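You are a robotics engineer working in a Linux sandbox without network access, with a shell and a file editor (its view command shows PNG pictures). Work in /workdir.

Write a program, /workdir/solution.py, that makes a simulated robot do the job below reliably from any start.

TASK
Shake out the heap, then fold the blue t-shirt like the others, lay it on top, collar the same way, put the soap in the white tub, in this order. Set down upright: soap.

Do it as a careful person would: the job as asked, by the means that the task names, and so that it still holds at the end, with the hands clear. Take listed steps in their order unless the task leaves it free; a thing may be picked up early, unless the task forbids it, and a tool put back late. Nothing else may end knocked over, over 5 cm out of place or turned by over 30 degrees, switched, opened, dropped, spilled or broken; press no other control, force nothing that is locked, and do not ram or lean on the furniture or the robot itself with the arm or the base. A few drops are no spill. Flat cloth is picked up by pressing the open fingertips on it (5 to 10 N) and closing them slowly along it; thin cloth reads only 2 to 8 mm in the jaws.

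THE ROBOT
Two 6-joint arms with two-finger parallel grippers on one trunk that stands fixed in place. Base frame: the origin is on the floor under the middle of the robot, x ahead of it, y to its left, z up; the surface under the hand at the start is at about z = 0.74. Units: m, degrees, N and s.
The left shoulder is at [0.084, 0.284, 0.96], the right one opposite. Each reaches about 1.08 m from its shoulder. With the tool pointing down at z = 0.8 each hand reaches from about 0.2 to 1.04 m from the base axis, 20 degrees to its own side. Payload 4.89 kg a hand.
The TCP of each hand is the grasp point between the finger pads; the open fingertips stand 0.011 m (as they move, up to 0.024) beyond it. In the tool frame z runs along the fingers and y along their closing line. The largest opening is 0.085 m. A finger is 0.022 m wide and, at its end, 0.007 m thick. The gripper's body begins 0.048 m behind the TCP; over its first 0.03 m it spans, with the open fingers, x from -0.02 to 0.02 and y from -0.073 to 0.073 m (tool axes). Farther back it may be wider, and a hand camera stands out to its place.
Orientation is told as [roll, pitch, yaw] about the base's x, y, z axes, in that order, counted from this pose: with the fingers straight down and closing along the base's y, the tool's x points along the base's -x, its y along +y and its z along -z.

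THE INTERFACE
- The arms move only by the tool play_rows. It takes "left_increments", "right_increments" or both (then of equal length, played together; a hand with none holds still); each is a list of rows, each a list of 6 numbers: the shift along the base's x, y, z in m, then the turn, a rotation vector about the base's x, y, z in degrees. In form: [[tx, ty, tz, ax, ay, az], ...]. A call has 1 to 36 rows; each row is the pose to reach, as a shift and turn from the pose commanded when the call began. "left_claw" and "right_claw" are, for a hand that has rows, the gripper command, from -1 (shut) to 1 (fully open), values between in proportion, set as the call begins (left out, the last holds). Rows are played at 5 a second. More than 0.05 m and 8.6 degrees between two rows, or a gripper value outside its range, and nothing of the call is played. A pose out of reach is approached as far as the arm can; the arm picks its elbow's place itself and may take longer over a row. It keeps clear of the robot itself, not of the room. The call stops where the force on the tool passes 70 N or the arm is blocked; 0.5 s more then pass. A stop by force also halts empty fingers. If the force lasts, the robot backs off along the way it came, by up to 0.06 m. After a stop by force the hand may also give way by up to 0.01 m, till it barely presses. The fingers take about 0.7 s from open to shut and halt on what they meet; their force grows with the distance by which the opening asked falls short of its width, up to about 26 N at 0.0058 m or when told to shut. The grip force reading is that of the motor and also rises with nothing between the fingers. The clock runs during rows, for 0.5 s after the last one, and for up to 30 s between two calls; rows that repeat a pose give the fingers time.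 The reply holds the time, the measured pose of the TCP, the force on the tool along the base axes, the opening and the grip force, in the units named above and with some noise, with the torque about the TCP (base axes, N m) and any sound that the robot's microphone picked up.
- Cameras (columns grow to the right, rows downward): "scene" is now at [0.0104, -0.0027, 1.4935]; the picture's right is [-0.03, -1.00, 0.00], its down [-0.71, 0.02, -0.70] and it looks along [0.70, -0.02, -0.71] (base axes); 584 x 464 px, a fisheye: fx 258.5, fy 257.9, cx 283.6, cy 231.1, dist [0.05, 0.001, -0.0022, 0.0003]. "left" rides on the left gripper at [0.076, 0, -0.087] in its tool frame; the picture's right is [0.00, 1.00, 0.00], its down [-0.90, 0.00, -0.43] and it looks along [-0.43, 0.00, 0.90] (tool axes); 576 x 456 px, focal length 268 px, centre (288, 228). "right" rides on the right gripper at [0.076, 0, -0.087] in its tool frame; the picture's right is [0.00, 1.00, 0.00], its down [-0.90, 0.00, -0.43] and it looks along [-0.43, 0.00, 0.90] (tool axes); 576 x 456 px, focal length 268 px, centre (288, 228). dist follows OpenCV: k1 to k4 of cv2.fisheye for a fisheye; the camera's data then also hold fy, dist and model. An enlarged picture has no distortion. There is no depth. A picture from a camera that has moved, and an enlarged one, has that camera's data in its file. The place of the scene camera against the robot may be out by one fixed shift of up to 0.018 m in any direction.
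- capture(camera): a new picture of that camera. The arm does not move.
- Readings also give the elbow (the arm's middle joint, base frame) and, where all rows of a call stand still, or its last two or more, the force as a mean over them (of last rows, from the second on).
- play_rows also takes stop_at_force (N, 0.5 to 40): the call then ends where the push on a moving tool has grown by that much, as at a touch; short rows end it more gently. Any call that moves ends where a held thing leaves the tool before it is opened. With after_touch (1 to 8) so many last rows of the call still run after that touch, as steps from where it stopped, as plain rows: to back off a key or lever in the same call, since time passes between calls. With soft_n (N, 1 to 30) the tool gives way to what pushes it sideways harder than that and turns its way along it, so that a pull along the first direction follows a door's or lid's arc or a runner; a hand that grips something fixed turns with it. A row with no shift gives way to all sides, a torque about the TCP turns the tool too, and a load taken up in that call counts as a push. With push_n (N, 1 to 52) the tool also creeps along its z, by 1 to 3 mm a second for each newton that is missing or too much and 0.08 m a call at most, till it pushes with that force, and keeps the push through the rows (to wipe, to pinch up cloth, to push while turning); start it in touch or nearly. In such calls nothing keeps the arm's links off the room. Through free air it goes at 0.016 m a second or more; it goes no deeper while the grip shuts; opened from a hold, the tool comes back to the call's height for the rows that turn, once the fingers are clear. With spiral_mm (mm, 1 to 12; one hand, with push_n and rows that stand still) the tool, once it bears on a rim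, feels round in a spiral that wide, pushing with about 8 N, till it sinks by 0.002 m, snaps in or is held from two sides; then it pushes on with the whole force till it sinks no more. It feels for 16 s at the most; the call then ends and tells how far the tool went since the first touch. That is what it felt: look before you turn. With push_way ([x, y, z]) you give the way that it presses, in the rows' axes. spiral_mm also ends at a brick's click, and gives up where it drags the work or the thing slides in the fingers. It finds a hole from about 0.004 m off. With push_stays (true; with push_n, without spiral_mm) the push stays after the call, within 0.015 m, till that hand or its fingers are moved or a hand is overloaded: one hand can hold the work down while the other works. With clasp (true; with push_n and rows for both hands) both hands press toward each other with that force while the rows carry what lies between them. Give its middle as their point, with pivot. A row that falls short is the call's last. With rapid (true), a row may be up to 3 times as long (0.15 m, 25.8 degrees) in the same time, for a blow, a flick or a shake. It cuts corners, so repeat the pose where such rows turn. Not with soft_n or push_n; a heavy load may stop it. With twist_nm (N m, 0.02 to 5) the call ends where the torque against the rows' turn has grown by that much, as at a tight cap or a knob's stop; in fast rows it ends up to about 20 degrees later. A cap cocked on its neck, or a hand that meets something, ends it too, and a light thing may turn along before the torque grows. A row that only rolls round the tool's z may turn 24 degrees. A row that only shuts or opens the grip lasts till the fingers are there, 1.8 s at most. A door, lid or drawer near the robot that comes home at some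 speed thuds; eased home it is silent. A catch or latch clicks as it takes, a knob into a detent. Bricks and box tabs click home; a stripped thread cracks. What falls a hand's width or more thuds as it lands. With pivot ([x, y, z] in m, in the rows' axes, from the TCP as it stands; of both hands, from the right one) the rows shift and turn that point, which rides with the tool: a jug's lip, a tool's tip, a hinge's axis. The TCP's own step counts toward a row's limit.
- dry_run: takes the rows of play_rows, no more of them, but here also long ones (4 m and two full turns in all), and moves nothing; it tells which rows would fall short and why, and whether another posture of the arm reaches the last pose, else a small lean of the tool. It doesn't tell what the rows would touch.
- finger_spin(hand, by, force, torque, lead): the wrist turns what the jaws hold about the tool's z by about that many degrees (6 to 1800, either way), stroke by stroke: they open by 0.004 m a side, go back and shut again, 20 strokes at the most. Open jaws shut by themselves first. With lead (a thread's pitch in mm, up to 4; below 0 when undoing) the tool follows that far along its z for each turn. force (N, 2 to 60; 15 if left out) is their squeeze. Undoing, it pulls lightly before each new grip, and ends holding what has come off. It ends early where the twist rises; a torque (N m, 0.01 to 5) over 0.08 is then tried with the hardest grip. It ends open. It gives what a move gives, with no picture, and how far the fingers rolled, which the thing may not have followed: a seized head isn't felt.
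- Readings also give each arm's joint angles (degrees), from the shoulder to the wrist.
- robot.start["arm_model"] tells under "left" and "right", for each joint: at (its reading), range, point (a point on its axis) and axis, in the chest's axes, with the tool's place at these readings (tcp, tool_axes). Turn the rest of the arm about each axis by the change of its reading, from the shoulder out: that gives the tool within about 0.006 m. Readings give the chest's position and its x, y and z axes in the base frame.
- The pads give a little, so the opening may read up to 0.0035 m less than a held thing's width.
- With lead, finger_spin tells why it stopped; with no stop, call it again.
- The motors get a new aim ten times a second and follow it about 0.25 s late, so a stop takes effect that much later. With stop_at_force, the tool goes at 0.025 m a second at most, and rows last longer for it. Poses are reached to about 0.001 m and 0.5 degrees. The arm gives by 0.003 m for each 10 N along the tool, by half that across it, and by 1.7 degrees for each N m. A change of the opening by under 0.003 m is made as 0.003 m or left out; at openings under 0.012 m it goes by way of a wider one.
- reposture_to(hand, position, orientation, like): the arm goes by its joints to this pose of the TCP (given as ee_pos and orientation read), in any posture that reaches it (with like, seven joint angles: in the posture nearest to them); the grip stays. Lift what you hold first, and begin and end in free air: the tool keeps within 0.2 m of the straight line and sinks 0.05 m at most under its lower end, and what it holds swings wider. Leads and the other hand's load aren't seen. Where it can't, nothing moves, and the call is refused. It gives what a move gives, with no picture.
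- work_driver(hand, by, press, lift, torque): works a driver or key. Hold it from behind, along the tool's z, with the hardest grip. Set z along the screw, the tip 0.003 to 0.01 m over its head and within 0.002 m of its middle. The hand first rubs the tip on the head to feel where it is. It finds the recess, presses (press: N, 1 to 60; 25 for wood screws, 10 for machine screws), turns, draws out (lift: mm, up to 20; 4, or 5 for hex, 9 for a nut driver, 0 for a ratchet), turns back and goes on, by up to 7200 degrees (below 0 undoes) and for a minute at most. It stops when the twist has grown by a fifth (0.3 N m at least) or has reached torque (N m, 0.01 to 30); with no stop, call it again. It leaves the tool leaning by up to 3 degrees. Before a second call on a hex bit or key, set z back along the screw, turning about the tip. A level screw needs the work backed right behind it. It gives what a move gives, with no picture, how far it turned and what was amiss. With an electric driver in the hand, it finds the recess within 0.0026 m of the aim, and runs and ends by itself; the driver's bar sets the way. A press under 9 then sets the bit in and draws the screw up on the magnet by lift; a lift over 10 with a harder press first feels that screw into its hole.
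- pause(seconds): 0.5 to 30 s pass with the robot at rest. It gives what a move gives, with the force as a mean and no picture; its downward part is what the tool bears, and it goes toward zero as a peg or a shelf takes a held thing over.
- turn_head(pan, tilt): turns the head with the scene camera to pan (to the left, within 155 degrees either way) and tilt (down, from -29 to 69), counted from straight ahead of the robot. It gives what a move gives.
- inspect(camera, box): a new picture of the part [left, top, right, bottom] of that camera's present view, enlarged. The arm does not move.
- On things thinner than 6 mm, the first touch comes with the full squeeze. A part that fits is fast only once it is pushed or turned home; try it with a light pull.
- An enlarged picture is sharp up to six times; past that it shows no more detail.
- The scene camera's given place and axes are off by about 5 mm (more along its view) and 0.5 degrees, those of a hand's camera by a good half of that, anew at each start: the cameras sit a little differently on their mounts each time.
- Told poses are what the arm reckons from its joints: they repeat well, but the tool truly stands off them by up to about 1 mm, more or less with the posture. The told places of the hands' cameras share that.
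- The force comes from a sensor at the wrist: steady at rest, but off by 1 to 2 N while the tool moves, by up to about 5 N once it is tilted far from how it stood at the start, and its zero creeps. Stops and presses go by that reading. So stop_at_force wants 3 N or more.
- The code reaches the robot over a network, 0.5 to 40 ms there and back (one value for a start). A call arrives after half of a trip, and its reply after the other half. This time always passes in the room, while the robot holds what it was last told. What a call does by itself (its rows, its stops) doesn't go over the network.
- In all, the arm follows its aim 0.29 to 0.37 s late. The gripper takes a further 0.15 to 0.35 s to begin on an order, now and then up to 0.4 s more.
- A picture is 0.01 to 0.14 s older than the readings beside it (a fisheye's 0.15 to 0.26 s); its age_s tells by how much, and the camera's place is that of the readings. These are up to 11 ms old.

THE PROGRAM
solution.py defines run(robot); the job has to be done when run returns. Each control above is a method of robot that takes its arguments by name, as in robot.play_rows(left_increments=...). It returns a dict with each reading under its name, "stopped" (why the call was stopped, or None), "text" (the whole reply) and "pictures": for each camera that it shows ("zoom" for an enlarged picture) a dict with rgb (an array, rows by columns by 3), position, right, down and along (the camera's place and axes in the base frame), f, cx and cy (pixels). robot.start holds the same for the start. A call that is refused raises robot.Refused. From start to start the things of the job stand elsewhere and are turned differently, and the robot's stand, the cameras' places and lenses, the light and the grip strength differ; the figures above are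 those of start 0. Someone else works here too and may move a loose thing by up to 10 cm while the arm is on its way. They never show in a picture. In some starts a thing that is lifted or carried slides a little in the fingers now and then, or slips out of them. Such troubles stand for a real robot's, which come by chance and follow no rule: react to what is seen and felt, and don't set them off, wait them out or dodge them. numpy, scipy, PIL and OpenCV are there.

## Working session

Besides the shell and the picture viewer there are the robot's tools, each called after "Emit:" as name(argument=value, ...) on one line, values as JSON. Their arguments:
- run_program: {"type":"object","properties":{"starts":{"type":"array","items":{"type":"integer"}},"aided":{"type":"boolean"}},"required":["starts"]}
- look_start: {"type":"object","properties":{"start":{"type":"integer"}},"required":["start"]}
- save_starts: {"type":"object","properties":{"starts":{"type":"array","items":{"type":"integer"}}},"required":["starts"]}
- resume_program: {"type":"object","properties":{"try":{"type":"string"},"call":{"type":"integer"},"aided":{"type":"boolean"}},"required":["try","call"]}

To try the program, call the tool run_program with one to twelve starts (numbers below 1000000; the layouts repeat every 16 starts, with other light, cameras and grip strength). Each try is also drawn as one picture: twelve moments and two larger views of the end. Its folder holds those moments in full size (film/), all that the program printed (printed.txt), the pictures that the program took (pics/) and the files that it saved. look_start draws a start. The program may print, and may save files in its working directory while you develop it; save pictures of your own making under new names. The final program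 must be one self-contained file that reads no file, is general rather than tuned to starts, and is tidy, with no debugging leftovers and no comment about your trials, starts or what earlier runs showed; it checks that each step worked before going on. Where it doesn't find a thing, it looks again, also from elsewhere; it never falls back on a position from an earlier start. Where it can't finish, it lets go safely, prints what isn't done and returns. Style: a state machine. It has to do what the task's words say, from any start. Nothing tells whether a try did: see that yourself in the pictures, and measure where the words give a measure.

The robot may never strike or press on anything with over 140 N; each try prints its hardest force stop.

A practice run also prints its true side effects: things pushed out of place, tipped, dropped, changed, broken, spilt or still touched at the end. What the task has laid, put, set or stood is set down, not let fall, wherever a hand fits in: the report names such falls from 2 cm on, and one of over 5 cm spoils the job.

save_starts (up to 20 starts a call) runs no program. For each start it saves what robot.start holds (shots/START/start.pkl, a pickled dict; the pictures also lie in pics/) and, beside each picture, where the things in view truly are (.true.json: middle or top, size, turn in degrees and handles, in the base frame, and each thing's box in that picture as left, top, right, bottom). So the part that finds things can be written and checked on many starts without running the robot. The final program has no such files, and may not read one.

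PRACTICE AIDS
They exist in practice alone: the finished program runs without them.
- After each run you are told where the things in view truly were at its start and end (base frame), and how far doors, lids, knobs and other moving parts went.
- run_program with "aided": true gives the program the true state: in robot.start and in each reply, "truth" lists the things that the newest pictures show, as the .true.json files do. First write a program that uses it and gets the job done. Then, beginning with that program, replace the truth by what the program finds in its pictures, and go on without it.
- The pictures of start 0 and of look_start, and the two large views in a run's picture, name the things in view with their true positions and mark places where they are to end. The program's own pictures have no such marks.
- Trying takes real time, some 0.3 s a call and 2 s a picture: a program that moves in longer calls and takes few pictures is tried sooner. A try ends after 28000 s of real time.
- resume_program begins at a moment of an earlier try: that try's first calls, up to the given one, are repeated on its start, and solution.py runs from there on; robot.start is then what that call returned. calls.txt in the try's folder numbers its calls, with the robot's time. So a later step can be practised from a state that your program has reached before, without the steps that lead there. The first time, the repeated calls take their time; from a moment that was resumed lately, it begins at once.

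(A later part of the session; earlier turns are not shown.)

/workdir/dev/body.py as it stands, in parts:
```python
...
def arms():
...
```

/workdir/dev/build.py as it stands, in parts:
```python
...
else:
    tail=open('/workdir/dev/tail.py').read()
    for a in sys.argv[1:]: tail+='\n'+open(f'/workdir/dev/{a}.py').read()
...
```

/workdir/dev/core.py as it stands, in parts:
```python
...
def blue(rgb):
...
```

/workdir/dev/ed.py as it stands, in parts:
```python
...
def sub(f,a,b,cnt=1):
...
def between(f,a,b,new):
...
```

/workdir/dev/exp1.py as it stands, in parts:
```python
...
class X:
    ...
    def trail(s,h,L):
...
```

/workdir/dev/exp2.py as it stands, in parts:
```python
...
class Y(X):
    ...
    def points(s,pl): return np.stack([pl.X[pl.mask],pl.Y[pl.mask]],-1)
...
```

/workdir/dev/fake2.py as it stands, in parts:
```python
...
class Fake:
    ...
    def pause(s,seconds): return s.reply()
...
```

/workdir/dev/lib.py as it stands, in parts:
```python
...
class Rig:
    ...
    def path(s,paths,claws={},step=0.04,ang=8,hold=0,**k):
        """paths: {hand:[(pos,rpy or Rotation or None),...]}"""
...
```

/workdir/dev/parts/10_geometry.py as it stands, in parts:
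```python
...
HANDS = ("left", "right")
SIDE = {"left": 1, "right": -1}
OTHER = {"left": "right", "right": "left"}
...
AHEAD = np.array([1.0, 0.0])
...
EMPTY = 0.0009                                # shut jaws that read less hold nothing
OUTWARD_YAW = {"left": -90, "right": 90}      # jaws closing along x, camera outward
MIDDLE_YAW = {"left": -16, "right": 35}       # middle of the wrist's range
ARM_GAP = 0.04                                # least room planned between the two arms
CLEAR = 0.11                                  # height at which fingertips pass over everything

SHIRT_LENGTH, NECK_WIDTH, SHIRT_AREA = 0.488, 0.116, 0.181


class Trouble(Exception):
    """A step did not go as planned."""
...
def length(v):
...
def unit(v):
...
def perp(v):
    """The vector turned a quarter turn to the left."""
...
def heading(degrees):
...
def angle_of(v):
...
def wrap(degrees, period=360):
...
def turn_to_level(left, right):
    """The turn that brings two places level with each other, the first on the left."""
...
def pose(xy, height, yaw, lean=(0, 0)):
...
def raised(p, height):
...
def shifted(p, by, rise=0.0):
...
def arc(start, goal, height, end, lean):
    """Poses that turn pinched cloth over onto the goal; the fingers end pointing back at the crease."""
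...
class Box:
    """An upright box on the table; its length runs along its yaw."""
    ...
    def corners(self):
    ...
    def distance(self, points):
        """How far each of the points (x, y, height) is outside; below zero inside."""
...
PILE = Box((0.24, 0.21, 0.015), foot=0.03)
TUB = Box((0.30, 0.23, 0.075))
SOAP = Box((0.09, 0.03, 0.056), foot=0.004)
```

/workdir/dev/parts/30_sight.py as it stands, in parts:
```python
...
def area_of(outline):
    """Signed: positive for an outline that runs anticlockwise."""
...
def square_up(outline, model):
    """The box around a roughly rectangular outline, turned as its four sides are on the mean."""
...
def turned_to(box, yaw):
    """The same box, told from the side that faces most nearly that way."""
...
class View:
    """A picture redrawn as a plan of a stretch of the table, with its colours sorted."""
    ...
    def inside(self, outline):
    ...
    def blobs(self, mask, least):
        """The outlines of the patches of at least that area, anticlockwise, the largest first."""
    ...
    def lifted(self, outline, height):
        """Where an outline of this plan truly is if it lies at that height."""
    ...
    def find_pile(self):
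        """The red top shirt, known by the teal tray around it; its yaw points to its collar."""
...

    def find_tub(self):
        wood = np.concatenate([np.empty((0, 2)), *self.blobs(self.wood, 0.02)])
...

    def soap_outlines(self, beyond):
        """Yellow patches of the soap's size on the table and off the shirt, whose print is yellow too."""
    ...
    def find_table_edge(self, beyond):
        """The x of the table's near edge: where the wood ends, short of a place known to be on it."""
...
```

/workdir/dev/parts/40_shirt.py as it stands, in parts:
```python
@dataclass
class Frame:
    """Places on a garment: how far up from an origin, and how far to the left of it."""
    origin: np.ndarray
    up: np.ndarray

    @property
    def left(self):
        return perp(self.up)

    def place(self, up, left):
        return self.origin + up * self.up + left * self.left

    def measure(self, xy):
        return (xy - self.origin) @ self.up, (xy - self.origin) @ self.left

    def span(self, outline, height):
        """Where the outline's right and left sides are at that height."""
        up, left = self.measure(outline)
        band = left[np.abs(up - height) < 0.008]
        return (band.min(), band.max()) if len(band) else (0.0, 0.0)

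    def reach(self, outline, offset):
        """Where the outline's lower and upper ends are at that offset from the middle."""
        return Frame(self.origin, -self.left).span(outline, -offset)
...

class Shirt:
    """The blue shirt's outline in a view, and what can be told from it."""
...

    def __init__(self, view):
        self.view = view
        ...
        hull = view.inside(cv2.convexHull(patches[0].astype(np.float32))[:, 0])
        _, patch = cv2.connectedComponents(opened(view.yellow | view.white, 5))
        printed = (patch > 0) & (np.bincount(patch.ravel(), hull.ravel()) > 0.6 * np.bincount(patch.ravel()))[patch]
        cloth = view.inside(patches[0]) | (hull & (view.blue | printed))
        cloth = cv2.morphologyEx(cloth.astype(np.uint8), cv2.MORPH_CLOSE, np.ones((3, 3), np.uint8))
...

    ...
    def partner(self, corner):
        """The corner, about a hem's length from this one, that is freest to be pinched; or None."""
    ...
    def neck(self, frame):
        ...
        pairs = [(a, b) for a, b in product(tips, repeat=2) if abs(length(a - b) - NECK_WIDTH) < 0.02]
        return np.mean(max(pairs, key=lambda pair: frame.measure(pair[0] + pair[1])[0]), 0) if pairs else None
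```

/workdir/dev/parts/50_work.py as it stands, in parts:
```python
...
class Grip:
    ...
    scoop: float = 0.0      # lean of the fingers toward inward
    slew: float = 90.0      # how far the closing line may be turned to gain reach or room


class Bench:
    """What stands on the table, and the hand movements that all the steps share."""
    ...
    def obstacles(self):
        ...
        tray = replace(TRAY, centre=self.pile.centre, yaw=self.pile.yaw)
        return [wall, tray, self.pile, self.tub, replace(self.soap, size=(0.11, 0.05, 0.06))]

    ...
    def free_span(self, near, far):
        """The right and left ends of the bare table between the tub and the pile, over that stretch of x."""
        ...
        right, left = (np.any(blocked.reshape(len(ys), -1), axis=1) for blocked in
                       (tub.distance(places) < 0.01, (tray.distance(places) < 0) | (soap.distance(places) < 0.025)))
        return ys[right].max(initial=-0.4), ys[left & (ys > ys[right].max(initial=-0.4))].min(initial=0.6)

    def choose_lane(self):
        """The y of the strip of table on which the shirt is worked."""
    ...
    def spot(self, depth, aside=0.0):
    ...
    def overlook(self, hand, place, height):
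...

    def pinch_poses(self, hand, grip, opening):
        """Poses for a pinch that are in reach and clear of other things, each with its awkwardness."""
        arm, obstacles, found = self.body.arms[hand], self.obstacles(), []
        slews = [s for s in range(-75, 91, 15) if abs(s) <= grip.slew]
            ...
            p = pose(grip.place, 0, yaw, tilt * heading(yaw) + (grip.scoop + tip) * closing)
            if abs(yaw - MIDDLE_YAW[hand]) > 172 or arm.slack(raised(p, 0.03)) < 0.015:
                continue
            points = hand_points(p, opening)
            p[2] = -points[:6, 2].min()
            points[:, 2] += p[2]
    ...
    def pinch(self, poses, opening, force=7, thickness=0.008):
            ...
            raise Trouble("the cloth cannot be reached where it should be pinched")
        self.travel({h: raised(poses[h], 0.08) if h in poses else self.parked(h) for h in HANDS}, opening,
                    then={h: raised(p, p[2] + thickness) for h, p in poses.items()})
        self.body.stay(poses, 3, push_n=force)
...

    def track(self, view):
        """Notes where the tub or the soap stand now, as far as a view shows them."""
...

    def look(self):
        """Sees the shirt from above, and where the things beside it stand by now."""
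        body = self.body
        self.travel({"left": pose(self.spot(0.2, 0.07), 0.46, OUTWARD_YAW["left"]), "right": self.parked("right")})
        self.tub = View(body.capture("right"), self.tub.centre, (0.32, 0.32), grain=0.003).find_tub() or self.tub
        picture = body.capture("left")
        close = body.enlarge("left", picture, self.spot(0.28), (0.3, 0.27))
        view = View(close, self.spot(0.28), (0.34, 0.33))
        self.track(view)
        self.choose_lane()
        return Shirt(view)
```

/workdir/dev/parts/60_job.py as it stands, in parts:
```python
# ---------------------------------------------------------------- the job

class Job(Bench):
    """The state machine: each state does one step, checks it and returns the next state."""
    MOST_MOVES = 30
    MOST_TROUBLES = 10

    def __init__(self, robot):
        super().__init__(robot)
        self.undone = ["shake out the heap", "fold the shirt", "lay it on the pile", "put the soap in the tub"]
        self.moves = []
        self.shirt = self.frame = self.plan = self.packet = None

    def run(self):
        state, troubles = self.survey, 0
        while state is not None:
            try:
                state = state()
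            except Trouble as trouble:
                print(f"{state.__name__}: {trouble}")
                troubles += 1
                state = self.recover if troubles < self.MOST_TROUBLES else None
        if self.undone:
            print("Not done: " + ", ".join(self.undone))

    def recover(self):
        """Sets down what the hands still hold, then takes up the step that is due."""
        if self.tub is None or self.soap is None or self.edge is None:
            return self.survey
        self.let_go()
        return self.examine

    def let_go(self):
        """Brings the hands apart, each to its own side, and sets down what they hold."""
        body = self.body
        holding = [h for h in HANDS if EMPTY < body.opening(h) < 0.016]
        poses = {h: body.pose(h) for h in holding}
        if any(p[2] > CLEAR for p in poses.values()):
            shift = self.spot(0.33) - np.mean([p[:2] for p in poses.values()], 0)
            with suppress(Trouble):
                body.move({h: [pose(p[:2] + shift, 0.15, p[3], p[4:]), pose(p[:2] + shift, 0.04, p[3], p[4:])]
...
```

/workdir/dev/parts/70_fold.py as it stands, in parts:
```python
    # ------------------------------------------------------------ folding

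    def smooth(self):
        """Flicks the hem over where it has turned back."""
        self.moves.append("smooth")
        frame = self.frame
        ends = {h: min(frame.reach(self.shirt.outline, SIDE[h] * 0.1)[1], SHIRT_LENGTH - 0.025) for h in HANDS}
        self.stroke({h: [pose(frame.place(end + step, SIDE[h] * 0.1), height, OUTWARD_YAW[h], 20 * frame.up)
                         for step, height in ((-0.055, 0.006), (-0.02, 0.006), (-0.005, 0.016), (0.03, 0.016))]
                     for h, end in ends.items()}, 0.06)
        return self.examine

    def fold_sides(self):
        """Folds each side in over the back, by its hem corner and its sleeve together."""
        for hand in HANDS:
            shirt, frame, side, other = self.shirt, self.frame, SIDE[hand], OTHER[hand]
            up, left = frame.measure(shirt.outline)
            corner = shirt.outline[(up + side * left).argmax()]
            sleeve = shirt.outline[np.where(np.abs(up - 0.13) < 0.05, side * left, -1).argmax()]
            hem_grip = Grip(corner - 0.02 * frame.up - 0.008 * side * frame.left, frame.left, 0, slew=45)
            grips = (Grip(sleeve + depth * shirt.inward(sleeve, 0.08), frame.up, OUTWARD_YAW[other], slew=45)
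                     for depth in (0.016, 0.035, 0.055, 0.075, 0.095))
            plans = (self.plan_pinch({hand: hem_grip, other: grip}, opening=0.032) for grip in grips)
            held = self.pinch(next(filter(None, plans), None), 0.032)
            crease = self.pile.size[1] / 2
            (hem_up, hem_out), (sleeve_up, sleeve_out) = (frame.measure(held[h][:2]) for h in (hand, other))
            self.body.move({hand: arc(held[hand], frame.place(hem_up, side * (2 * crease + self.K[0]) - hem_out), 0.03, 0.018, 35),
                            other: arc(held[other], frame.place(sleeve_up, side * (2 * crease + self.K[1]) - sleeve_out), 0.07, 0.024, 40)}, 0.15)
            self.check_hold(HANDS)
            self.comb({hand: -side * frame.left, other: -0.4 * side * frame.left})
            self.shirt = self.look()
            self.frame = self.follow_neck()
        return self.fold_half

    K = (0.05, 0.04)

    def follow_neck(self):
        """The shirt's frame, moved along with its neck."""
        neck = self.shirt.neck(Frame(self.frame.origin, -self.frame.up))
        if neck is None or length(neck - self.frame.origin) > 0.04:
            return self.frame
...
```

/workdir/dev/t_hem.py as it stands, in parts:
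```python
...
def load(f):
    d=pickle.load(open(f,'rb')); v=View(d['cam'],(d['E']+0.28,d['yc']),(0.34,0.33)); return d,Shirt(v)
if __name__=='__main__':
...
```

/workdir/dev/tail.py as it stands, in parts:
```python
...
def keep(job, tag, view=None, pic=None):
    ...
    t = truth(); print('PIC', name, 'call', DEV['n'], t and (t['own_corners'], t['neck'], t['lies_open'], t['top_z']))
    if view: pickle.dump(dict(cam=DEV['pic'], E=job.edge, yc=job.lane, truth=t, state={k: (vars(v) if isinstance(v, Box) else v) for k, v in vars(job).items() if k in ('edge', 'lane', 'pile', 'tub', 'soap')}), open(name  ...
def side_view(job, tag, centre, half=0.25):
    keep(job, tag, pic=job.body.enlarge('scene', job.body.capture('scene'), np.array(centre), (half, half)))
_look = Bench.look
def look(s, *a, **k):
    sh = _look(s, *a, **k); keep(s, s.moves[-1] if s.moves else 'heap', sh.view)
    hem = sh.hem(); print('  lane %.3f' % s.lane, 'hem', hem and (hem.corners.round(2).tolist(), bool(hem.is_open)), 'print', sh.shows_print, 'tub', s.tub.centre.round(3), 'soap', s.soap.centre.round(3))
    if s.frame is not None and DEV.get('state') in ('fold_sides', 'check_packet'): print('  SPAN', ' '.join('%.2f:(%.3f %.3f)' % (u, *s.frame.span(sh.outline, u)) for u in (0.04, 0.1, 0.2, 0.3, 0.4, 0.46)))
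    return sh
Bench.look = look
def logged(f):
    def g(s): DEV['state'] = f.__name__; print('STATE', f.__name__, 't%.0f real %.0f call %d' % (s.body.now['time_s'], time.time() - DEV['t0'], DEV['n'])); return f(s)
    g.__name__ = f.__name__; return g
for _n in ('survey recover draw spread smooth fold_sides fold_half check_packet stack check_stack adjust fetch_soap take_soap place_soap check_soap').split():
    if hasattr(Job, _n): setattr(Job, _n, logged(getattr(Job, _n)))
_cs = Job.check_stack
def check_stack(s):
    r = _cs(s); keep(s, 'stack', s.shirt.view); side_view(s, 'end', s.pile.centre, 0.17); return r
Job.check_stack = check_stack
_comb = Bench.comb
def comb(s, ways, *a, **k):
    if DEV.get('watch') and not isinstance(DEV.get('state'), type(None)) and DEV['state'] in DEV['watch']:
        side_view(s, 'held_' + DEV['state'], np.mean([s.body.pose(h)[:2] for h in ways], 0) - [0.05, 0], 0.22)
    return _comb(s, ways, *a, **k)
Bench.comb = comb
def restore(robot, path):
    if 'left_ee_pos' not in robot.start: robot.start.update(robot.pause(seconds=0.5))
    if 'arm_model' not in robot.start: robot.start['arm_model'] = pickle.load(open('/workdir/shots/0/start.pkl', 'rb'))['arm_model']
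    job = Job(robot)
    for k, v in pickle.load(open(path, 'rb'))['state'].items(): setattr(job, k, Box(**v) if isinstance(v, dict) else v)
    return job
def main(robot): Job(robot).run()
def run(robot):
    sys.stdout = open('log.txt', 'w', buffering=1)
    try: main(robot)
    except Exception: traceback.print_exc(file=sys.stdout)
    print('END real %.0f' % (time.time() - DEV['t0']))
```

View /workdir/dev/v/m.png

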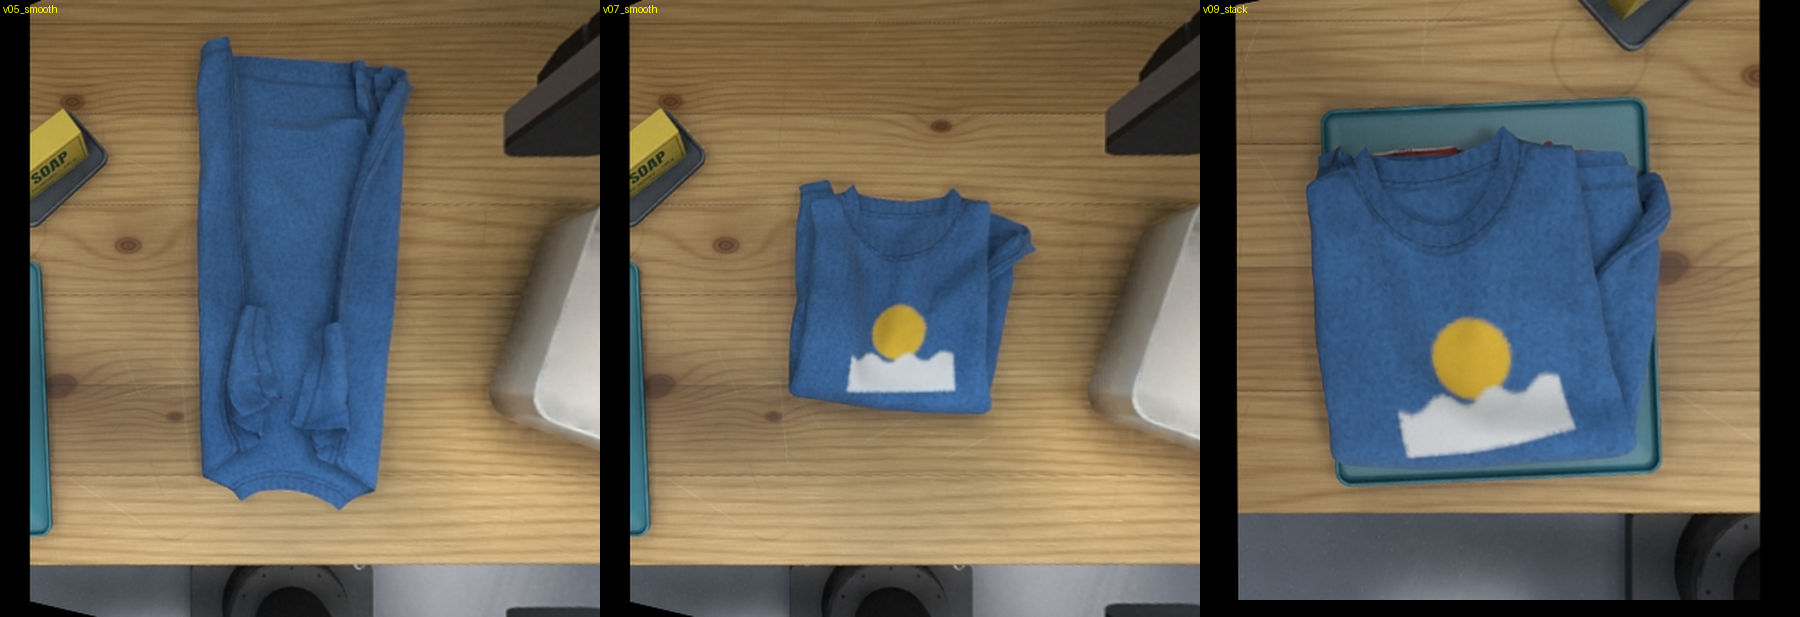

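```bash
cd /workdir && mkdir -p dev/old/parts_B1 && cp dev/parts/*.py dev/old/parts_B1/ && python3 - <<'EOF'
import sys; sys.path.insert(0,'dev')
from ed import *
# ---- bench
sub('50_work.py','''    slew: float = 90.0      # how far the closing line may be turned to gain reach or room
''','''    slew: float = 90.0      # how far the closing line may be turned to gain reach or room
    floor: float = 0.0      # height of the fingertips
''')
sub('50_work.py','''        return [wall, tray, self.pile, self.tub, replace(self.soap, size=(0.11, 0.05, 0.06))]''','''        return [wall, tray, self.pile, replace(self.tub, size=np.add(TUB.size, (0.02, 0.02, 0))),
                replace(self.soap, size=(0.12, 0.07, 0.06))]''')
sub('50_work.py','''(tub.distance(places) < 0.01, (tray.distance(places) < 0) | (soap.distance(places) < 0.025)))''','''(tub.distance(places) < 0, (tray.distance(places) < 0) | (soap.distance(places) < 0.015)))''')
sub('50_work.py','''    def pinch_poses(self, hand, grip, opening):
        """Poses for a pinch that are in reach and clear of other things, each with its awkwardness."""
        arm, obstacles, found = self.body.arms[hand], self.obstacles(), []''','''    def pinch_poses(self, hand, grip, opening, obstacles=None):
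        """Poses for a pinch that are in reach and clear of other things, each with its awkwardness."""
        arm, obstacles, found = self.body.arms[hand], obstacles or self.obstacles(), []''')
sub('50_work.py','arm.slack(raised(p, 0.03)) < 0.015','arm.slack(raised(p, grip.floor + 0.03)) < 0.015')
sub('50_work.py','p[2] = -points[:6, 2].min()','p[2] = grip.floor - points[:6, 2].min()')
sub('50_work.py','''self.travel({h: raised(poses[h], 0.08) if h in poses else self.parked(h) for h in HANDS}, opening,''','''self.travel({h: shifted(poses[h], 0, 0.08) if h in poses else self.parked(h) for h in HANDS}, opening,''')
sub('50_work.py','then={h: raised(p, p[2] + thickness) for h, p in poses.items()})','then={h: shifted(p, 0, thickness) for h, p in poses.items()})')
between('50_work.py','''    def track(self''',None,'''    def look(self):
        """Sees the shirt in the lane from above, and where the things beside it stand by now."""
        body = self.body
        self.travel({"left": pose(self.spot(0.2, 0.07), 0.46, OUTWARD_YAW["left"]), "right": self.parked("right")})
        self.tub = View(body.capture("right"), self.tub.centre, (0.32, 0.32), grain=0.003).find_tub() or self.tub
        picture = body.capture("left")
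        self.soap = View(picture, self.soap.centre, (0.2, 0.2), grain=0.002).find_soap(self.edge, 0.002) or self.soap
        view = View(body.enlarge("left", picture, self.spot(0.28), (0.3, 0.27)), self.spot(0.28), (0.34, 0.33))
        self.choose_lane()
        return view.find_shirt()

    def look_at_pile(self):
        self.travel({"left": self.overlook("left", self.pile.centre + [0.03, 0.0], 0.46), "right": self.parked("right")})
        close = self.body.enlarge("left", self.body.capture("left"), self.pile.centre, (0.19, 0.19))
        return View(close, self.pile.centre, (0.22, 0.22), self.pile.top + 0.006, 0.001).find_shirt()

    def look_around(self):
        """Views of the whole table from the head, with the arms out of the way."""
        self.travel({h: pose((0.48, SIDE[h] * 0.7), 0.4, OUTWARD_YAW[h]) for h in HANDS})
        for pan, tilt in ((0, 45), (25, 40), (-25, 40), (0, 30)):
            self.body.call("turn_head", pan=pan, tilt=tilt)
            yield View(self.body.capture("scene"), (0.75, 0.05), (0.45, 0.8), grain=0.003)

''')
sub('30_sight.py','''    def find_tub(self):''','''    def find_shirt(self):
        patches = self.blobs(self.blue, 0.008)
        return Shirt(self, patches[0]) if patches else None

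    def find_tub(self):''')
between('40_shirt.py','''    def __init__(self, view):''','''        _, patch = cv2''','''    def __init__(self, view, blue):
        self.view = view
        hull = view.inside(cv2.convexHull(blue.astype(np.float32))[:, 0])
''')
sub('40_shirt.py','view.inside(patches[0])','view.inside(blue)')
sub('40_shirt.py','''if pairs else None
''','''if pairs else None

    def middle(self):
        """The place that is deepest inside the outline."""
        depth = cv2.distanceTransform(np.pad(self.mask, 1).astype(np.uint8), cv2.DIST_L2, 3)[1:-1, 1:-1]
        return self.view.xy[np.unravel_index(depth.argmax(), depth.shape)]

    def packet(self, yaw, height):
        """The shirt taken as a folded one that lies at that height with its collar about that way."""
        outline = self.view.lifted(self.outline, height)
        box = turned_to(square_up(outline, PILE), yaw)
        up, left = Frame(box.centre, box.axes[0]).measure(outline)
        edges, extremes = [], []
        for out, along, size in ((up, left, box.size[1]), (left, up, box.size[0])):
            for sign in (1, -1):
                side = sign * out[(sign * out > 0) & (np.abs(along) < 0.42 * size)]
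                edges.append(np.percentile(side, 60) if len(side) else 0)
                extremes.append((sign * out).max())
        far, near, left, right = edges
        box = replace(box, size=(far + near, left + right, PILE.size[2]),
                      centre=box.centre + np.array([far - near, left - right]) / 2 @ box.axes)
        suns = self.view.blobs(self.view.yellow & self.mask, 0.001)
        sun = self.view.lifted(suns[0].mean(0), height + 0.018) if suns else None
        return Packet(box, outline, np.subtract(extremes, edges).max(), sun)
''')
sub('40_shirt.py','''class Shirt:''','''@dataclass
class Packet:
    box: Box                # through the straight part of each edge; its yaw points to the collar
    outline: np.ndarray
    sticks_out: float       # the most that the outline goes beyond the box
    sun: np.ndarray         # middle of the print on the chest, or None

    @property
    def frame(self):
        return Frame(self.box.centre, self.box.axes[0])

    def flaws(self, model, slack):
        """What keeps it from being folded like the model; the limits grow with the slack."""
        size = np.array(self.box.size[:2])
        up, left = (np.inf, np.inf) if self.sun is None else self.frame.measure(self.sun)
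        measures = {"size": (np.abs(size - model.size[:2]).max(), 0.02),
                    "sticking out": (self.sticks_out, 0.014),
                    "squareness": (1 - area_of(self.outline) / size.prod(), 0.07),
                    "collar to the side": (abs(left), 0.016),
                    "collar off the edge": (abs(size[0] / 2 - up - SUN_DEPTH), 0.018)}
        return [name for name, (value, limit) in measures.items() if value > limit * slack]


class Shirt:''')
sub('10_geometry.py','SHIRT_LENGTH, NECK_WIDTH, SHIRT_AREA = 0.488, 0.116, 0.181','''SHIRT_LENGTH, NECK_WIDTH, SHIRT_AREA = 0.488, 0.116, 0.181
SUN_DEPTH = 0.14                              # from the collar's tips to the middle of the print''')

open(P+'60_job.py','w').write('''# ---------------------------------------------------------------- the job

class Job(Bench):
    """The state machine. A check looks and names the next state; an action is always followed by its check."""
    MOST_ACTIONS = 110
    MOST_TROUBLES = 25

    def __init__(self, robot):
        super().__init__(robot)
        self.steps = ["shake out the heap", "fold the shirt", "lay it on the pile", "put the soap in the tub"]
        self.steps_done = 0
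        self.history = []
        self.shirt = self.frame = self.packet = self.plan = self.move = None
        self.checks = {self.draw: self.examine, self.spread: self.examine, self.retrieve: self.examine,
                       self.smooth: self.examine, self.fold_side: self.check_strip, self.fold_half: self.check_packet,
                       self.stack: self.check_stack, self.align: self.check_stack, self.move_soap: self.check_soap}

    def run(self):
        state, troubles = self.survey, 0
        while state and len(self.history) < self.MOST_ACTIONS and troubles < self.MOST_TROUBLES:
            try:
                following = state()
            except Trouble as trouble:
                print(f"{state.__name__}: {trouble}")
                troubles += 1
                following = state
                self.let_go()
            if state in self.checks:
                self.history.append(self.move if state == self.spread else state.__name__)
            state = self.checks.get(state, following)
        with suppress(Trouble):
            self.travel({h: pose((0.48, SIDE[h] * 0.6), 0.4, OUTWARD_YAW[h]) for h in HANDS})
        if self.steps[self.steps_done:]:
            print("Not done: " + ", ".join(self.steps[self.steps_done:]))

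    def in_a_row(self, *actions):
        """How many of the latest actions were among these."""
        return len(list(takewhile(actions.__contains__, reversed(self.history))))

    def let_go(self):
        """Sets down what the hands still hold, and brings them apart if they are close."""
        body = self.body
        poses = {h: body.pose(h) for h in HANDS if EMPTY < body.opening(h) < 0.016}
        if any(p[2] > CLEAR for p in poses.values()):
            shift = self.spot(0.36) - np.mean([p[:2] for p in poses.values()], 0)
            with suppress(Trouble):
                body.move({h: [raised(shifted(p, shift), height) for height in (0.2, 0.04)] for h, p in poses.items()})
        with suppress(Trouble):
            if poses:
                body.stay(poses, 1, 0.04)
        for hand in sorted(HANDS, key=lambda h: body.pose(h)[0]):
            if body.gap({}) < ARM_GAP:
                p = body.pose(hand)
                with suppress(Trouble):
                    body.move({hand: [raised(shifted(p, (0, SIDE[hand] * 0.1)), max(p[2], CLEAR))]})

    # ------------------------------------------------------------ finding things

    def survey(self):
        """Finds the pile and the tub with the head, then measures everything from above."""
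        body = self.body
        for view in self.look_around():
            self.pile, self.tub = view.find_pile() or self.pile, view.find_tub() or self.tub
            if self.pile and self.tub:
                break
        else:
            raise Trouble("the pile or the white tub is not in view")
        pile = None
        for shift in ((0.08, 0.0), (0.0, 0.06), (0.14, -0.1)):
            self.travel({"left": self.overlook("left", self.pile.centre + shift, 0.46), "right": self.parked("right")})
            picture = body.capture("left")
            view = View(picture, self.pile.centre + [0.05, -0.12], (0.45, 0.35), grain=0.002)
            self.edge = view.find_table_edge(self.pile.centre[0] - 0.1) or self.edge
            self.soap = view.find_soap(self.pile.centre[0] - 0.15) or self.soap
            close = body.enlarge("left", picture, self.pile.centre, (0.17, 0.17))
            pile = View(close, self.pile.centre, (0.2, 0.2), grain=0.001).find_pile() or pile
            if pile and self.edge and self.soap:
                self.pile = pile
                self.choose_lane()
                return self.examine
        raise Trouble("the soap, the pile or the table's edge is not in view")

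    # ------------------------------------------------------------ shaking out

    def examine(self):
        """Picks the move that gets the shirt nearer to lying flat, face down, with its hem far."""
        self.steps_done = 0
        shirt = self.shirt = self.look()
        if shirt is None or self.in_a_row("draw") % 4 == 3:
            return self.retrieve
        hem = shirt.hem()
        self.frame = self.laid_out(hem)
        if self.frame:
            if min(self.frame.reach(shirt.outline, out)[1] for out in (-0.1, 0.1)) > SHIRT_LENGTH - 0.018:
                self.steps_done = 1
                return self.check_strip
            if self.in_a_row("smooth") < 3:
                return self.smooth
        for self.move, choices in self.spreads(hem):
            self.plan = self.plan_pinch(*choices, opening=0.034)
            if self.plan:
                return self.spread
        return self.draw

    def laid_out(self, hem):
        """The frame from the neck toward the hem if the shirt lies ready to be folded, else None."""
        shirt = self.shirt
        if not hem or not hem.is_open or shirt.shows_print or area_of(shirt.outline) < 0.76 * SHIRT_AREA:
            return None
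        neck = shirt.neck(hem.frame)
        if neck is None or neck[0] < self.edge - 0.01 or self.in_a_row("smooth", "hem") == 0:
            return None
        frame = Frame(neck, unit(hem.frame.origin - neck))
        sides = np.abs([frame.span(shirt.outline, up) for up in (0.08, 0.3, 0.38)])
        return frame if abs(angle_of(frame.up)) < 15 and sides.min() > 0.135 and sides.sum(1).min() > 0.295 else None

    def spreads(self, hem):
        """The pairs of corners to spread the shirt by, the most promising first."""
        shirt = self.shirt
        if hem and hem.is_open:
            right, left = hem.corners[::-1] if shirt.shows_print else hem.corners
            if abs(turn_to_level(left, right)) < 125 and self.in_a_row("hem", "smooth") < 2:
                along = unit(right - left)
                yield "hem", [{h: Grip(corner + 0.003 * hem.frame.up + 0.01 * SIDE[h] * along, along, -turn_to_level(left, right))
                               for h, corner in zip(HANDS, (left, right))}]
            sleeves = [shirt.end(unit(unit(corner - hem.frame.origin) + 0.4 * hem.frame.up)) for corner in hem.corners]
            yield "side", [grips for pair in zip(hem.corners, sleeves) for grips in self.corner_grips(*pair)]
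        if not self.history or self.in_a_row("open") >= 4:
            return
        if hem:
            yield "open", self.corner_grips(*hem.corners)
        tip = shirt.end(AHEAD)
        pair = (tip, shirt.partner(tip)) if self.in_a_row("draw", "retrieve") else [shirt.end(unit([-1, y])) for y in (0.8, -0.8)]
        if pair[1] is not None and length(pair[0] - pair[1]) > 0.17:
            yield "open", self.corner_grips(*pair)

    def corner_grip(self, corner, yaw):
        inward = self.shirt.inward(corner)
        place = corner + 0.018 * inward
        place[0] = max(place[0], self.edge + 0.015)
        return Grip(place, perp(inward), yaw)

    def corner_grips(self, *corners):
        """The ways in which the two hands can take two corners without crossing."""
        return [{h: self.corner_grip(corner, OUTWARD_YAW[h] / 2 - 0.6 * turn_to_level(*pair)) for h, corner in zip(HANDS, pair)}
                for pair in (corners, corners[::-1]) if abs(turn_to_level(*pair)) < 125]

    def draw(self):
        """Takes the shirt up by its nearest corner, so that the farthest one comes to trail."""
        corner = self.shirt.end(-AHEAD)
        plan = self.plan_pinch(*({h: self.corner_grip(corner, OUTWARD_YAW[h] / 3)} for h in HANDS), opening=0.045)
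        self.draw_in(self.pinch(plan, 0.045, thickness=0.014))

    def retrieve(self):
        """Takes the shirt up by its middle, wherever it lies."""
        shirt = next(filter(None, (view.find_shirt() for view in self.look_around())), None)
        if shirt is None:
            raise Trouble("the blue shirt is not in view")
        place = shirt.middle()
        under = [box for box in self.obstacles()[1:4] if box.distance(np.array([[*place, 0]]))[0] < 0.03]
        floor = max([box.top + 0.005 for box in under], default=0)
        place = shirt.view.lifted(place, floor + 0.02)
        plan = self.plan_pinch(*({h: Grip(place, AHEAD, OUTWARD_YAW[h], floor=floor)} for h in HANDS), opening=0.06)
        self.draw_in(self.pinch(plan, 0.06, thickness=0.03))

    def draw_in(self, holds):
        """Shakes the shirt from one hand and draws it onto the table over the edge."""
        (hand, held), = holds.items()
        high = {hand: pose(self.spot(0.16), 0.58, held[3])}
        self.carry([{hand: raised(held, 0.16 + 2.2 * max(0, abs(held[1] - self.lane) - 0.15))}, high], 0.4)
        self.shake(high)
        end = self.spot(min(0.53, 0.95 - self.edge), SIDE[hand] * 0.08)
        way = [(self.spot(-0.05), 0.56), (self.spot(-0.05), 0.2), (self.spot(0.06), 0.06), (end, 0.025)]
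        self.carry([{hand: pose(place, height, held[3])} for place, height in way], [0.3, 0.4, 0.25, 0.25])
        self.body.stay([hand], 1, 0.045)

    def spread(self):
        """Shakes the shirt out between two corners and draws it flat onto the table over the edge."""
        held = self.pinch(self.plan, 0.034, thickness=0.01)
        line, middle = held["left"][:2] - held["right"][:2], (held["left"][:2] + held["right"][:2]) / 2
        turn, width = turn_to_level(held["left"][:2], held["right"][:2]), min(length(line), 0.46)
        yaws = {h: np.clip(held[h][3] + turn, MIDDLE_YAW[h] - 150, MIDDLE_YAW[h] + 150) for h in HANDS}

        def lifting(t):
            centre, way = middle + t * (self.spot(0.1) - middle), heading(angle_of(line) + t * turn)
            return {h: pose(centre + SIDE[h] * way * width / 2, 0.06 + 0.52 * t ** 1.5, p[3] + t * (yaws[h] - p[3]),
                            p[4:] * (1 - t * t)) for h, p in held.items()}

        def stop(depth, height, wider=0.0, free=(-1, 1)):
            ys = np.clip(self.lane + np.array([1, -1]) * (width + wider) / 2, *free)
            return {h: pose((self.edge + depth, y), height, yaws[h]) for h, y in zip(HANDS, ys)}

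        self.carry([lifting(t) for t in np.linspace(0, 1, 5)], 0.4)
        self.carry([stop(0.1, 0.58, min(0.1, 0.48 - width))], stop_at_force=3)
        width = self.body.pose("left")[1] - self.body.pose("right")[1] - 0.012
        self.shake(stop(0.1, 0.6))
        free = np.add(self.free_span(0.35, 0.55), (0.05, -0.05))
        front = max(-0.09, 0.28 - self.edge)
        end = 0.44 if self.move == "hem" and self.shirt.shows_print else 0.48
        self.carry([stop(front, 0.58), stop(front, 0.25), stop(0.1, 0.11), stop(0.3, 0.09), stop(end - 0.04, 0.05, free=free),
                    stop(end, 0.014, free=free)], [0.3, 0.4, 0.25, 0.25, 0.25, 0.25])
        self.comb({h: unit([1, 0.5 * SIDE[h]]) for h in HANDS}, 0.03, 0.015)

    def smooth(self):
        """Flicks the hem over where it has turned back."""
        frame = self.frame
        ends = {h: min(frame.reach(self.shirt.outline, SIDE[h] * 0.1)[1], SHIRT_LENGTH - 0.025) for h in HANDS}
        self.stroke({h: [pose(frame.place(end + step, SIDE[h] * 0.1), height, OUTWARD_YAW[h], 20 * frame.up)
                         for step, height in ((-0.055, 0.006), (-0.02, 0.006), (-0.005, 0.016), (0.03, 0.016))]
                     for h, end in ends.items()}, 0.06)

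''')

open(P+'70_fold.py','w').write('''    # ------------------------------------------------------------ folding

    def check_strip(self):
        """Finds what still lies outside the strip that the shirt is to be folded to."""
        if self.in_a_row("fold_side", "fold_half"):
            self.shirt = self.look()
            neck = self.shirt and self.shirt.neck(Frame(self.frame.origin, -self.frame.up))
            if neck is None or length(neck - self.frame.origin) > 0.05 or self.in_a_row("fold_side", "fold_half") > 6:
                return self.examine
            self.frame = Frame(neck, unit(self.frame.place(SHIRT_LENGTH, 0) - neck))
        outline, half = self.shirt.outline, self.pile.size[1] / 2
        up, left = self.frame.measure(outline)
        for hand in HANDS:
            out = SIDE[hand] * left
            corner = np.where(up > 0.36, out + 0.5 * up, -1).argmax()
            sleeve = np.where(up < 0.3, out - 0.5 * np.maximum(0, up - 0.16), -1).argmax()
            self.plan = hand, {h: outline[k] for h, k in ((hand, corner), (OTHER[hand], sleeve)) if out[k] > half + 0.017}
            if self.plan[1]:
                return self.fold_side
        sides = np.abs([self.frame.span(outline, height) for height in (0.06, 0.15, 0.25, 0.35, 0.43)])
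        if sides.min() < half - 0.03 or np.median(sides.sum(1)) < 2 * half - 0.022 or up.max() < SHIRT_LENGTH - 0.025:
            return self.examine
        return self.fold_half

    def fold_side(self):
        """Folds one side in over the back: its own hand takes the hem corner, the other hand the sleeve."""
        (hand, ends), frame = self.plan, self.frame
        side, other = SIDE[hand], OTHER[hand]

        def grips(depth):
            for h, end in ends.items():
                if h == hand:
                    yield h, Grip(end - 0.02 * frame.up - 0.008 * side * frame.left, frame.left, 0, slew=45)
                else:
                    yield h, Grip(end + depth * self.shirt.inward(end, 0.08), frame.up, OUTWARD_YAW[h], slew=45)

        plans = (self.plan_pinch(dict(grips(depth)), opening=0.032) for depth in (0.016, 0.035, 0.055, 0.075, 0.095))
        held = self.pinch(next(filter(None, plans), None), 0.032)
        paths = {}
        for h, p in held.items():
            taken_up, height, end, lean = (self.K[0], 0.03, 0.018, 35) if h == hand else (self.K[1], 0.07, 0.024, 40)
            up, left = frame.measure(p[:2])
            goal = min(self.pile.size[1] + taken_up - side * left, side * left - 0.03)
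            paths[h] = arc(p, frame.place(up, side * goal), height, end, lean)
        self.body.move(paths, 0.15)
        self.check_hold(held)
        self.comb({h: -(0.8 if h == hand else 0.4) * side * frame.left for h in held})

    K = (0.022, 0.052)

    def fold_half(self):
        """Draws the strip nearer by its shoulders and lays them over onto the hem."""
        outline, frame = self.shirt.outline, self.frame
        grips = {}
        for h, edge in zip(HANDS, frame.span(outline, 0.05)[::-1]):
            out = SIDE[h] * np.clip(abs(edge) - 0.024, 0.068, 0.082)
            grips[h] = Grip(frame.place(frame.reach(outline, out)[0] + 0.02, out), frame.up, OUTWARD_YAW[h], slew=15)
        held = self.pinch(self.plan_pinch(grips, opening=0.044), 0.044, thickness=0.016)
        drawn = -frame.up * min(0.18, frame.origin[0] - 0.27)
        self.carry([{h: shifted(p, share * drawn, 0.018) for h, p in held.items()} for share in (0.02, 1)], 0.15)
        hem = np.median([frame.reach(outline, out)[1] for out in (-0.06, -0.03, 0, 0.03, 0.06)])
        aside = np.mean(frame.span(outline, hem - 0.06)) - np.mean(frame.span(outline, 0.06))
        paths = {}
        for h, p in held.items():
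            up, left = frame.measure(p[:2])
            paths[h] = arc(self.body.pose(h), frame.place(hem - up - 0.016, left + aside) + drawn, 0.16, 0.022, 40)
        self.body.move(paths, 0.2)
        self.check_hold(HANDS)
        self.comb({h: frame.up for h in HANDS})

    def slack(self):
        """Each folding that had to be done again makes the checks a little less strict."""
        return min(1 + 0.08 * (self.history.count("fold_half") - 1), 1.4)

    def check_packet(self):
        self.shirt = self.look()
        if self.shirt is None:
            return self.examine
        self.packet = self.shirt.packet(angle_of(self.frame.up), 0.012)
        if self.packet.box.size[0] > 0.4:
            return self.check_strip
        flaws = self.packet.flaws(self.pile, 1.15 * self.slack())
        if flaws or self.in_a_row("stack") > 2:
            print("The fold is not neat: " + ", ".join(flaws))
            return self.examine
        self.steps_done = 2
        return self.stack

    # ------------------------------------------------------------ stacking

    def stack(self):
        """Lifts the folded shirt by its two sides, near the collar, and draws it onto the pile."""
        box, frame, pile, right_arm = self.packet.box, self.packet.frame, self.pile, self.body.arms["right"]
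        ahead, hang = box.size[0] / 2 - 0.04, box.size[0] - 0.04
        sides = dict(zip(HANDS, frame.span(self.packet.outline, ahead)[::-1]))
        grips = {h: Grip(frame.place(ahead, sides[h] - SIDE[h] * 0.02), -SIDE[h] * frame.left, 90 - 90 * SIDE[h], scoop=10, slew=0)
                 for h in HANDS}
        held = self.pinch(self.plan_pinch(grips, opening=0.06), 0.06, force=9, thickness=0.02)

        def stop(centre, yaw, back, height):
            """The hands as they hold the shirt lying at that place, drawn back and raised."""
            axes = Frame(centre, heading(yaw))
            return {h: pose(axes.place(ahead - back, sides[h] - SIDE[h] * 0.02), height, p[3] + yaw - box.yaw,
                            -SIDE[h] * 25 * axes.left) for h, p in held.items()}

        goal, nearer = pile.centre, 0.005 * unit(right_arm.base[:2] - pile.centre)
        while right_arm.slack(right_arm.fit(stop(goal, pile.yaw, 0, pile.top + 0.015)["right"])) < 0.004:
            goal = goal + nearer
        lift = [(0.02, 0.06), (0.09, hang - 0.04), (0.14, hang + 0.08)]
        lay = [(hang + 0.03, hang + 0.035), (hang + 0.02, hang - 0.02), (0.09, 0.09), (0.03, 0.035), (0.0, 0.015)]
        self.carry([stop(box.centre, box.yaw, *step) for step in lift], 0.15)
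        self.carry([stop(goal, pile.yaw, back, pile.top + height) for back, height in lay], [0.2] + [0.15] * 4)
        if length(goal - pile.centre) > 0.008:
            self.comb({"right": -pile.axes[1]}, 0.04)
            self.carry([{"left": stop(pile.centre, pile.yaw, 0, pile.top + 0.015)["left"]}], 0.08)
            self.comb({"left": pile.axes[1]}, 0.04)
        else:
            self.comb({h: SIDE[h] * pile.axes[1] for h in HANDS}, 0.04)

    def check_stack(self):
        shirt = self.look_at_pile()
        if shirt is None or length(shirt.middle() - self.pile.centre) > 0.15:
            return self.check_packet
        self.packet = shirt.packet(self.pile.yaw, shirt.view.height)
        flaws = self.packet.flaws(self.pile, self.slack())
        askew = np.abs((self.packet.box.corners() - self.pile.corners()) @ self.pile.axes.T).max() > 0.019 * self.slack()
        if flaws or askew and self.in_a_row("align") >= 3:
            print("The shirt does not lie neatly on the pile: " + ", ".join(flaws))
            return self.retrieve
        if askew:
            return self.align
        self.steps_done = 3
        return self.check_soap

    def align(self):
        """Pulls the shirt into place on the pile by the edge that has to lead."""
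        box = self.packet.box
        shifts = self.pile.corners() - box.corners()
        edges = [((box.corners()[k] + box.corners()[k - 1]) / 2, (shifts[k] + shifts[k - 1]) / 2) for k in range(4)]
        place, shift = max(edges, key=lambda edge: unit(edge[0] - box.centre) @ edge[1])
        inward = unit(box.centre - place)
        grip = Grip(place + 0.018 * inward, inward, -45, scoop=7, slew=0, floor=self.pile.top + 0.005)
        held = self.pinch(self.plan_pinch({"left": grip}, opening=0.055), 0.055, force=9, thickness=0.015)["left"]
        self.carry([{"left": shifted(held, share * shift, 0.012)} for share in (0, 1)], 0.06)
        self.comb({"left": -inward}, 0.04, 0.02)

''')

open(P+'80_soap.py','w').write('''    # ------------------------------------------------------------ the soap

    def nearer_hand(self, place):
        return "left" if place[1] > self.lane - 0.02 else "right"

    def see_soap(self, place):
        """The soap as a hand's camera sees it from above and aside of that place; or None."""
        hand = self.nearer_hand(place)
        for shift in ((-0.1, 0.0), (0.0, -SIDE[hand] * 0.12)):
            self.travel({hand: self.overlook(hand, place + shift, 0.28), OTHER[hand]: self.parked(OTHER[hand])})
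            soap = View(self.body.capture(hand), place, (0.17, 0.17), grain=0.001).find_soap(self.edge)
            if soap:
                return soap
        return None

    def find_soap(self):
        soap = self.see_soap(self.soap.centre) or self.see_soap(self.tub.centre)
        if soap:
            return soap
        for outline in [o for view in self.look_around() for o in view.soap_outlines(self.edge)][:3]:
            soap = self.see_soap(outline.mean(0))
            if soap:
                return soap
        raise Trouble("the soap is not in view")

    def find_tub(self):
        self.travel({"right": self.parked("right")})
        tub = View(self.body.capture("right"), self.tub.centre, (0.32, 0.32), grain=0.003).find_tub()
        tub = tub or next(filter(None, (view.find_tub() for view in self.look_around())), None)
        if tub is None:
            raise Trouble("the white tub is not in view")
        return tub

    def check_soap(self):
        self.soap = self.find_soap()
        self.tub = self.find_tub()
        if self.tub.distance(np.c_[self.soap.corners(), np.zeros(4) - 1]).max() < -0.015:
            self.steps_done = 4
            return None
        return self.move_soap

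    def move_soap(self):
        """Carries the soap into the tub, or as far as the middle of the table for the other hand to take it on."""
        body, soap = self.body, self.soap
        others = self.obstacles()[:-1]
        grip = Grip(soap.centre, soap.axes[1], 0, slew=0, floor=0.014)
        options = [(cost + 100 * (h == "left"), h, p) for h in HANDS for cost, p in self.pinch_poses(h, grip, 0.07, others)]
        if not options:
            raise Trouble("the soap cannot be reached")
        _, hand, p = min(options, key=lambda option: option[0])
        self.travel({hand: raised(p, CLEAR), OTHER[hand]: self.parked(OTHER[hand])}, 0.07)
        seen = View(body.capture(hand), soap.centre, (0.1, 0.1), grain=0.001).find_soap(self.edge)
        if seen is None or length(seen.centre - soap.centre) > 0.012 or abs(wrap(seen.yaw - soap.yaw, 180)) > 12:
            raise Trouble("the soap is no longer where it was")
        body.move({hand: [raised(p, 0.07), p]}, [0.2, 0.08])
        body.stay([hand], 1, 0.0)
        held = body.pose(hand)
        try:
            if abs(body.opening(hand) - SOAP.size[1]) > 0.006:
                raise Trouble("the hand does not hold the soap")
            self.carry_soap(hand, held)
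        finally:
            self.set_down(hand)

    def soap_goal(self, hand, held, place):
        """The hand's pose, turned least, with the soap upright at that place; or None."""
        arm = self.body.arms[hand]
        for turn in sorted(range(-180, 181, 15), key=abs):
            p = pose(place, held[2], held[3] + turn, length(held[4:]) * heading(angle_of(held[4:]) + turn))
            if abs(p[3] - MIDDLE_YAW[hand]) < 150 and arm.slack(p) > 0.015:
                return p
        return None

    def carry_soap(self, hand, held):
        """Takes the soap low over the table and the tub's rim to just above where it is to stand."""
        body = self.body
        gate = self.soap_goal(hand, held, np.array([min(held[0], self.edge + 0.42), self.lane]))
        self.carry([{hand: shifted(held, 0, 0.025)}], 0.08)
        if self.soap_goal(hand, held, self.tub.centre) is None or self.in_a_row("move_soap") < 0:
            relay = self.soap_goal(hand, held, self.spot(0.3, -0.05))
            self.carry([{hand: shifted(p, 0, 0.025)} for p in (gate, relay)], 0.15)
            return
        goal = self.soap_goal(hand, held, self.tub.centre)
        outside = next(p for p in np.linspace(goal, gate, 40) if self.tub.distance(p[None, :3])[0] > 0.07 or p[1] >= gate[1])
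        over = TUB.top + 0.018
        self.carry([{hand: p} for p in (shifted(gate, 0, 0.025), shifted(outside, 0, 0.025), shifted(outside, 0, over),
                                        shifted(goal, 0, over))], 0.15)
        for _ in range(3):
            self.tub = View(body.capture(hand), self.tub.centre, (0.32, 0.32), grain=0.003).find_tub() or self.tub
            if length(self.tub.centre - goal[:2]) < 0.025:
                break
            goal = shifted(goal, self.tub.centre - goal[:2])
            self.carry([{hand: shifted(goal, 0, over)}], 0.15)
        self.carry([{hand: shifted(goal, 0, 0.02)}], 0.08)

    def set_down(self, hand):
        """Lowers what the hand holds till it stands, lets go and rises."""
        body = self.body
        if body.opening(hand) > 0.016:
            body.move({hand: [raised(body.pose(hand), 0.004)]}, 0.02, stop_at_force=4)
        body.stay([hand], 1, body.opening(hand) + 0.025)
        body.move({hand: [raised(body.pose(hand), CLEAR)]}, 0.12)


''')
open(P+'90_run.py','w').write('''def run(robot):
    Job(robot).run()
''')
# ---- dev tail
between('/workdir/dev/tail.py','_look = Bench.look','def main(robot)','''_look = Bench.look
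def look(s, *a, **k):
    sh = _look(s, *a, **k)
    if sh is None: print('  no shirt'); return sh
    keep(s, s.history[-1] if s.history else 'heap', sh.view)
    hem = sh.hem(); print('  lane %.3f' % s.lane, 'hem', hem and (hem.corners.round(2).tolist(), bool(hem.is_open)), 'print', sh.shows_print, 'tub', s.tub.centre.round(3), 'soap', s.soap.centre.round(3), 'open %.2f' % (area_of(sh.outline) / SHIRT_AREA))
    if s.frame is not None and DEV.get('state') == 'check_strip': print('SPAN', ' '.join('%.2f:(%.3f %.3f)' % (u, *s.frame.span(sh.outline, u)) for u in (0.05, 0.12, 0.2, 0.3, 0.4, 0.46)), 'len %.3f' % s.frame.reach(sh.outline, 0)[1])
    return sh
Bench.look = look
_lp = Bench.look_at_pile
def look_at_pile(s):
    sh = _lp(s)
    if sh: keep(s, 'pile', sh.view); side_view(s, 'pileside', s.pile.centre, 0.17)
    return sh
Bench.look_at_pile = look_at_pile
_flaws = Packet.flaws
def flaws(s, model, slack):
    size = np.array(s.box.size[:2]); sun = s.sun is not None and np.array(s.frame.measure(s.sun))
    print('PACKET size', size.round(3), 'model', np.round(model.size[:2], 3), 'out %.3f fill %.3f' % (s.sticks_out, area_of(s.outline) / size.prod()), 'sun', sun is not False and np.round([size[0] / 2 - sun[0], sun[1]], 3),
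          'offset', ((s.box.centre - model.centre) @ model.axes.T).round(3), 'turn %.1f' % (s.box.yaw - model.yaw))
    return _flaws(s, model, slack)
Packet.flaws = flaws
def logged(f):
    def g(s): DEV['state'] = f.__name__; print('STATE', f.__name__, s.move if f.__name__ == 'spread' else '', 't%.0f real %.0f call %d' % (s.body.now['time_s'], time.time() - DEV['t0'], DEV['n'])); return f(s)
    g.__name__ = f.__name__; return g
for _n in ('survey examine draw retrieve spread smooth check_strip fold_side fold_half check_packet stack check_stack align check_soap move_soap right_soap').split():
    if hasattr(Job, _n): setattr(Job, _n, logged(getattr(Job, _n)))
_comb = Bench.comb
def comb(s, ways, *a, **k):
    if DEV.get('state') in DEV.get('watch', ()):
        side_view(s, 'held_' + DEV['state'], np.mean([s.body.pose(h)[:2] for h in ways], 0) - [0.05, 0], 0.22)
    return _comb(s, ways, *a, **k)
Bench.comb = comb
def restore(robot, path):
    if 'left_ee_pos' not in robot.start: robot.start.update(robot.pause(seconds=0.5))
    if 'arm_model' not in robot.start: robot.start['arm_model'] = pickle.load(open('/workdir/shots/0/start.pkl', 'rb'))['arm_model']
    job = Job(robot)
    for k, v in pickle.load(open(path, 'rb'))['state'].items(): setattr(job, k, Box(**v) if isinstance(v, dict) else Frame(*v) if k == 'frame' else v)
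    return job
def go(job, state):
    job.survey = lambda: state
    job.run()
''')
sub('/workdir/dev/tail.py',"if k in ('edge', 'lane', 'pile', 'tub', 'soap')})","if k in ('edge', 'lane', 'pile', 'tub', 'soap', 'history')} | ({'frame': (job.frame.origin, job.frame.up)} if job.frame else {}))")
sub('/workdir/dev/t_hem.py','return d,Shirt(v)',"v=View(d['cam'],d['state']['pile']['centre'],(0.22,0.22),0.051,0.001) if 'pile' in f else v; return d,v.find_shirt()")
EOF
cat > dev/t_pack.py <<'EOF'
from t_hem import *
for f in sys.argv[1:]:
    d,s=load(f); model=Box(**d['state']['pile']); p=s.packet(0,0.051 if 'pile' in f else 0.012); size=np.array(p.box.size[:2]); sun=p.sun is not None and np.array(p.frame.measure(p.sun))
    print(f[-28:],'size',size.round(3),'model',np.round(model.size[:2],3),'out %.3f fill %.3f'%(p.sticks_out,area_of(p.outline)/size.prod()),'sun',sun is not False and np.round([size[0]/2-sun[0],sun[1]],3),'offset',((p.box.centre-model.centre)@model.axes.T).round(3),'turn %.1f'%(p.box.yaw-model.yaw),p.flaws(model,1))
EOF
python3 dev/build.py && cp runs/026_start7/v09_stack.pkl /tmp/start7_v09_pile.pkl && cd dev && python3 t_pack.py ../runs/026_start7/v07*.pkl /tmp/start7_v09_pile.pkl
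```

```text
ns/026_start7/v07_smooth.pkl size [0.228 0.231] model [0.234 0.211] out 0.019 fill 0.983 sun [0.149 0.003] offset [ 0.098 -0.41 ] turn -8.7 ['size', 'sticking out']
/tmp/start7_v09_pile.pkl size [0.236 0.251] model [0.234 0.211] out 0.016 fill 0.968 sun [0.153 0.013] offset [-0.005  0.011] turn -1.0 ['size', 'sticking out']
```

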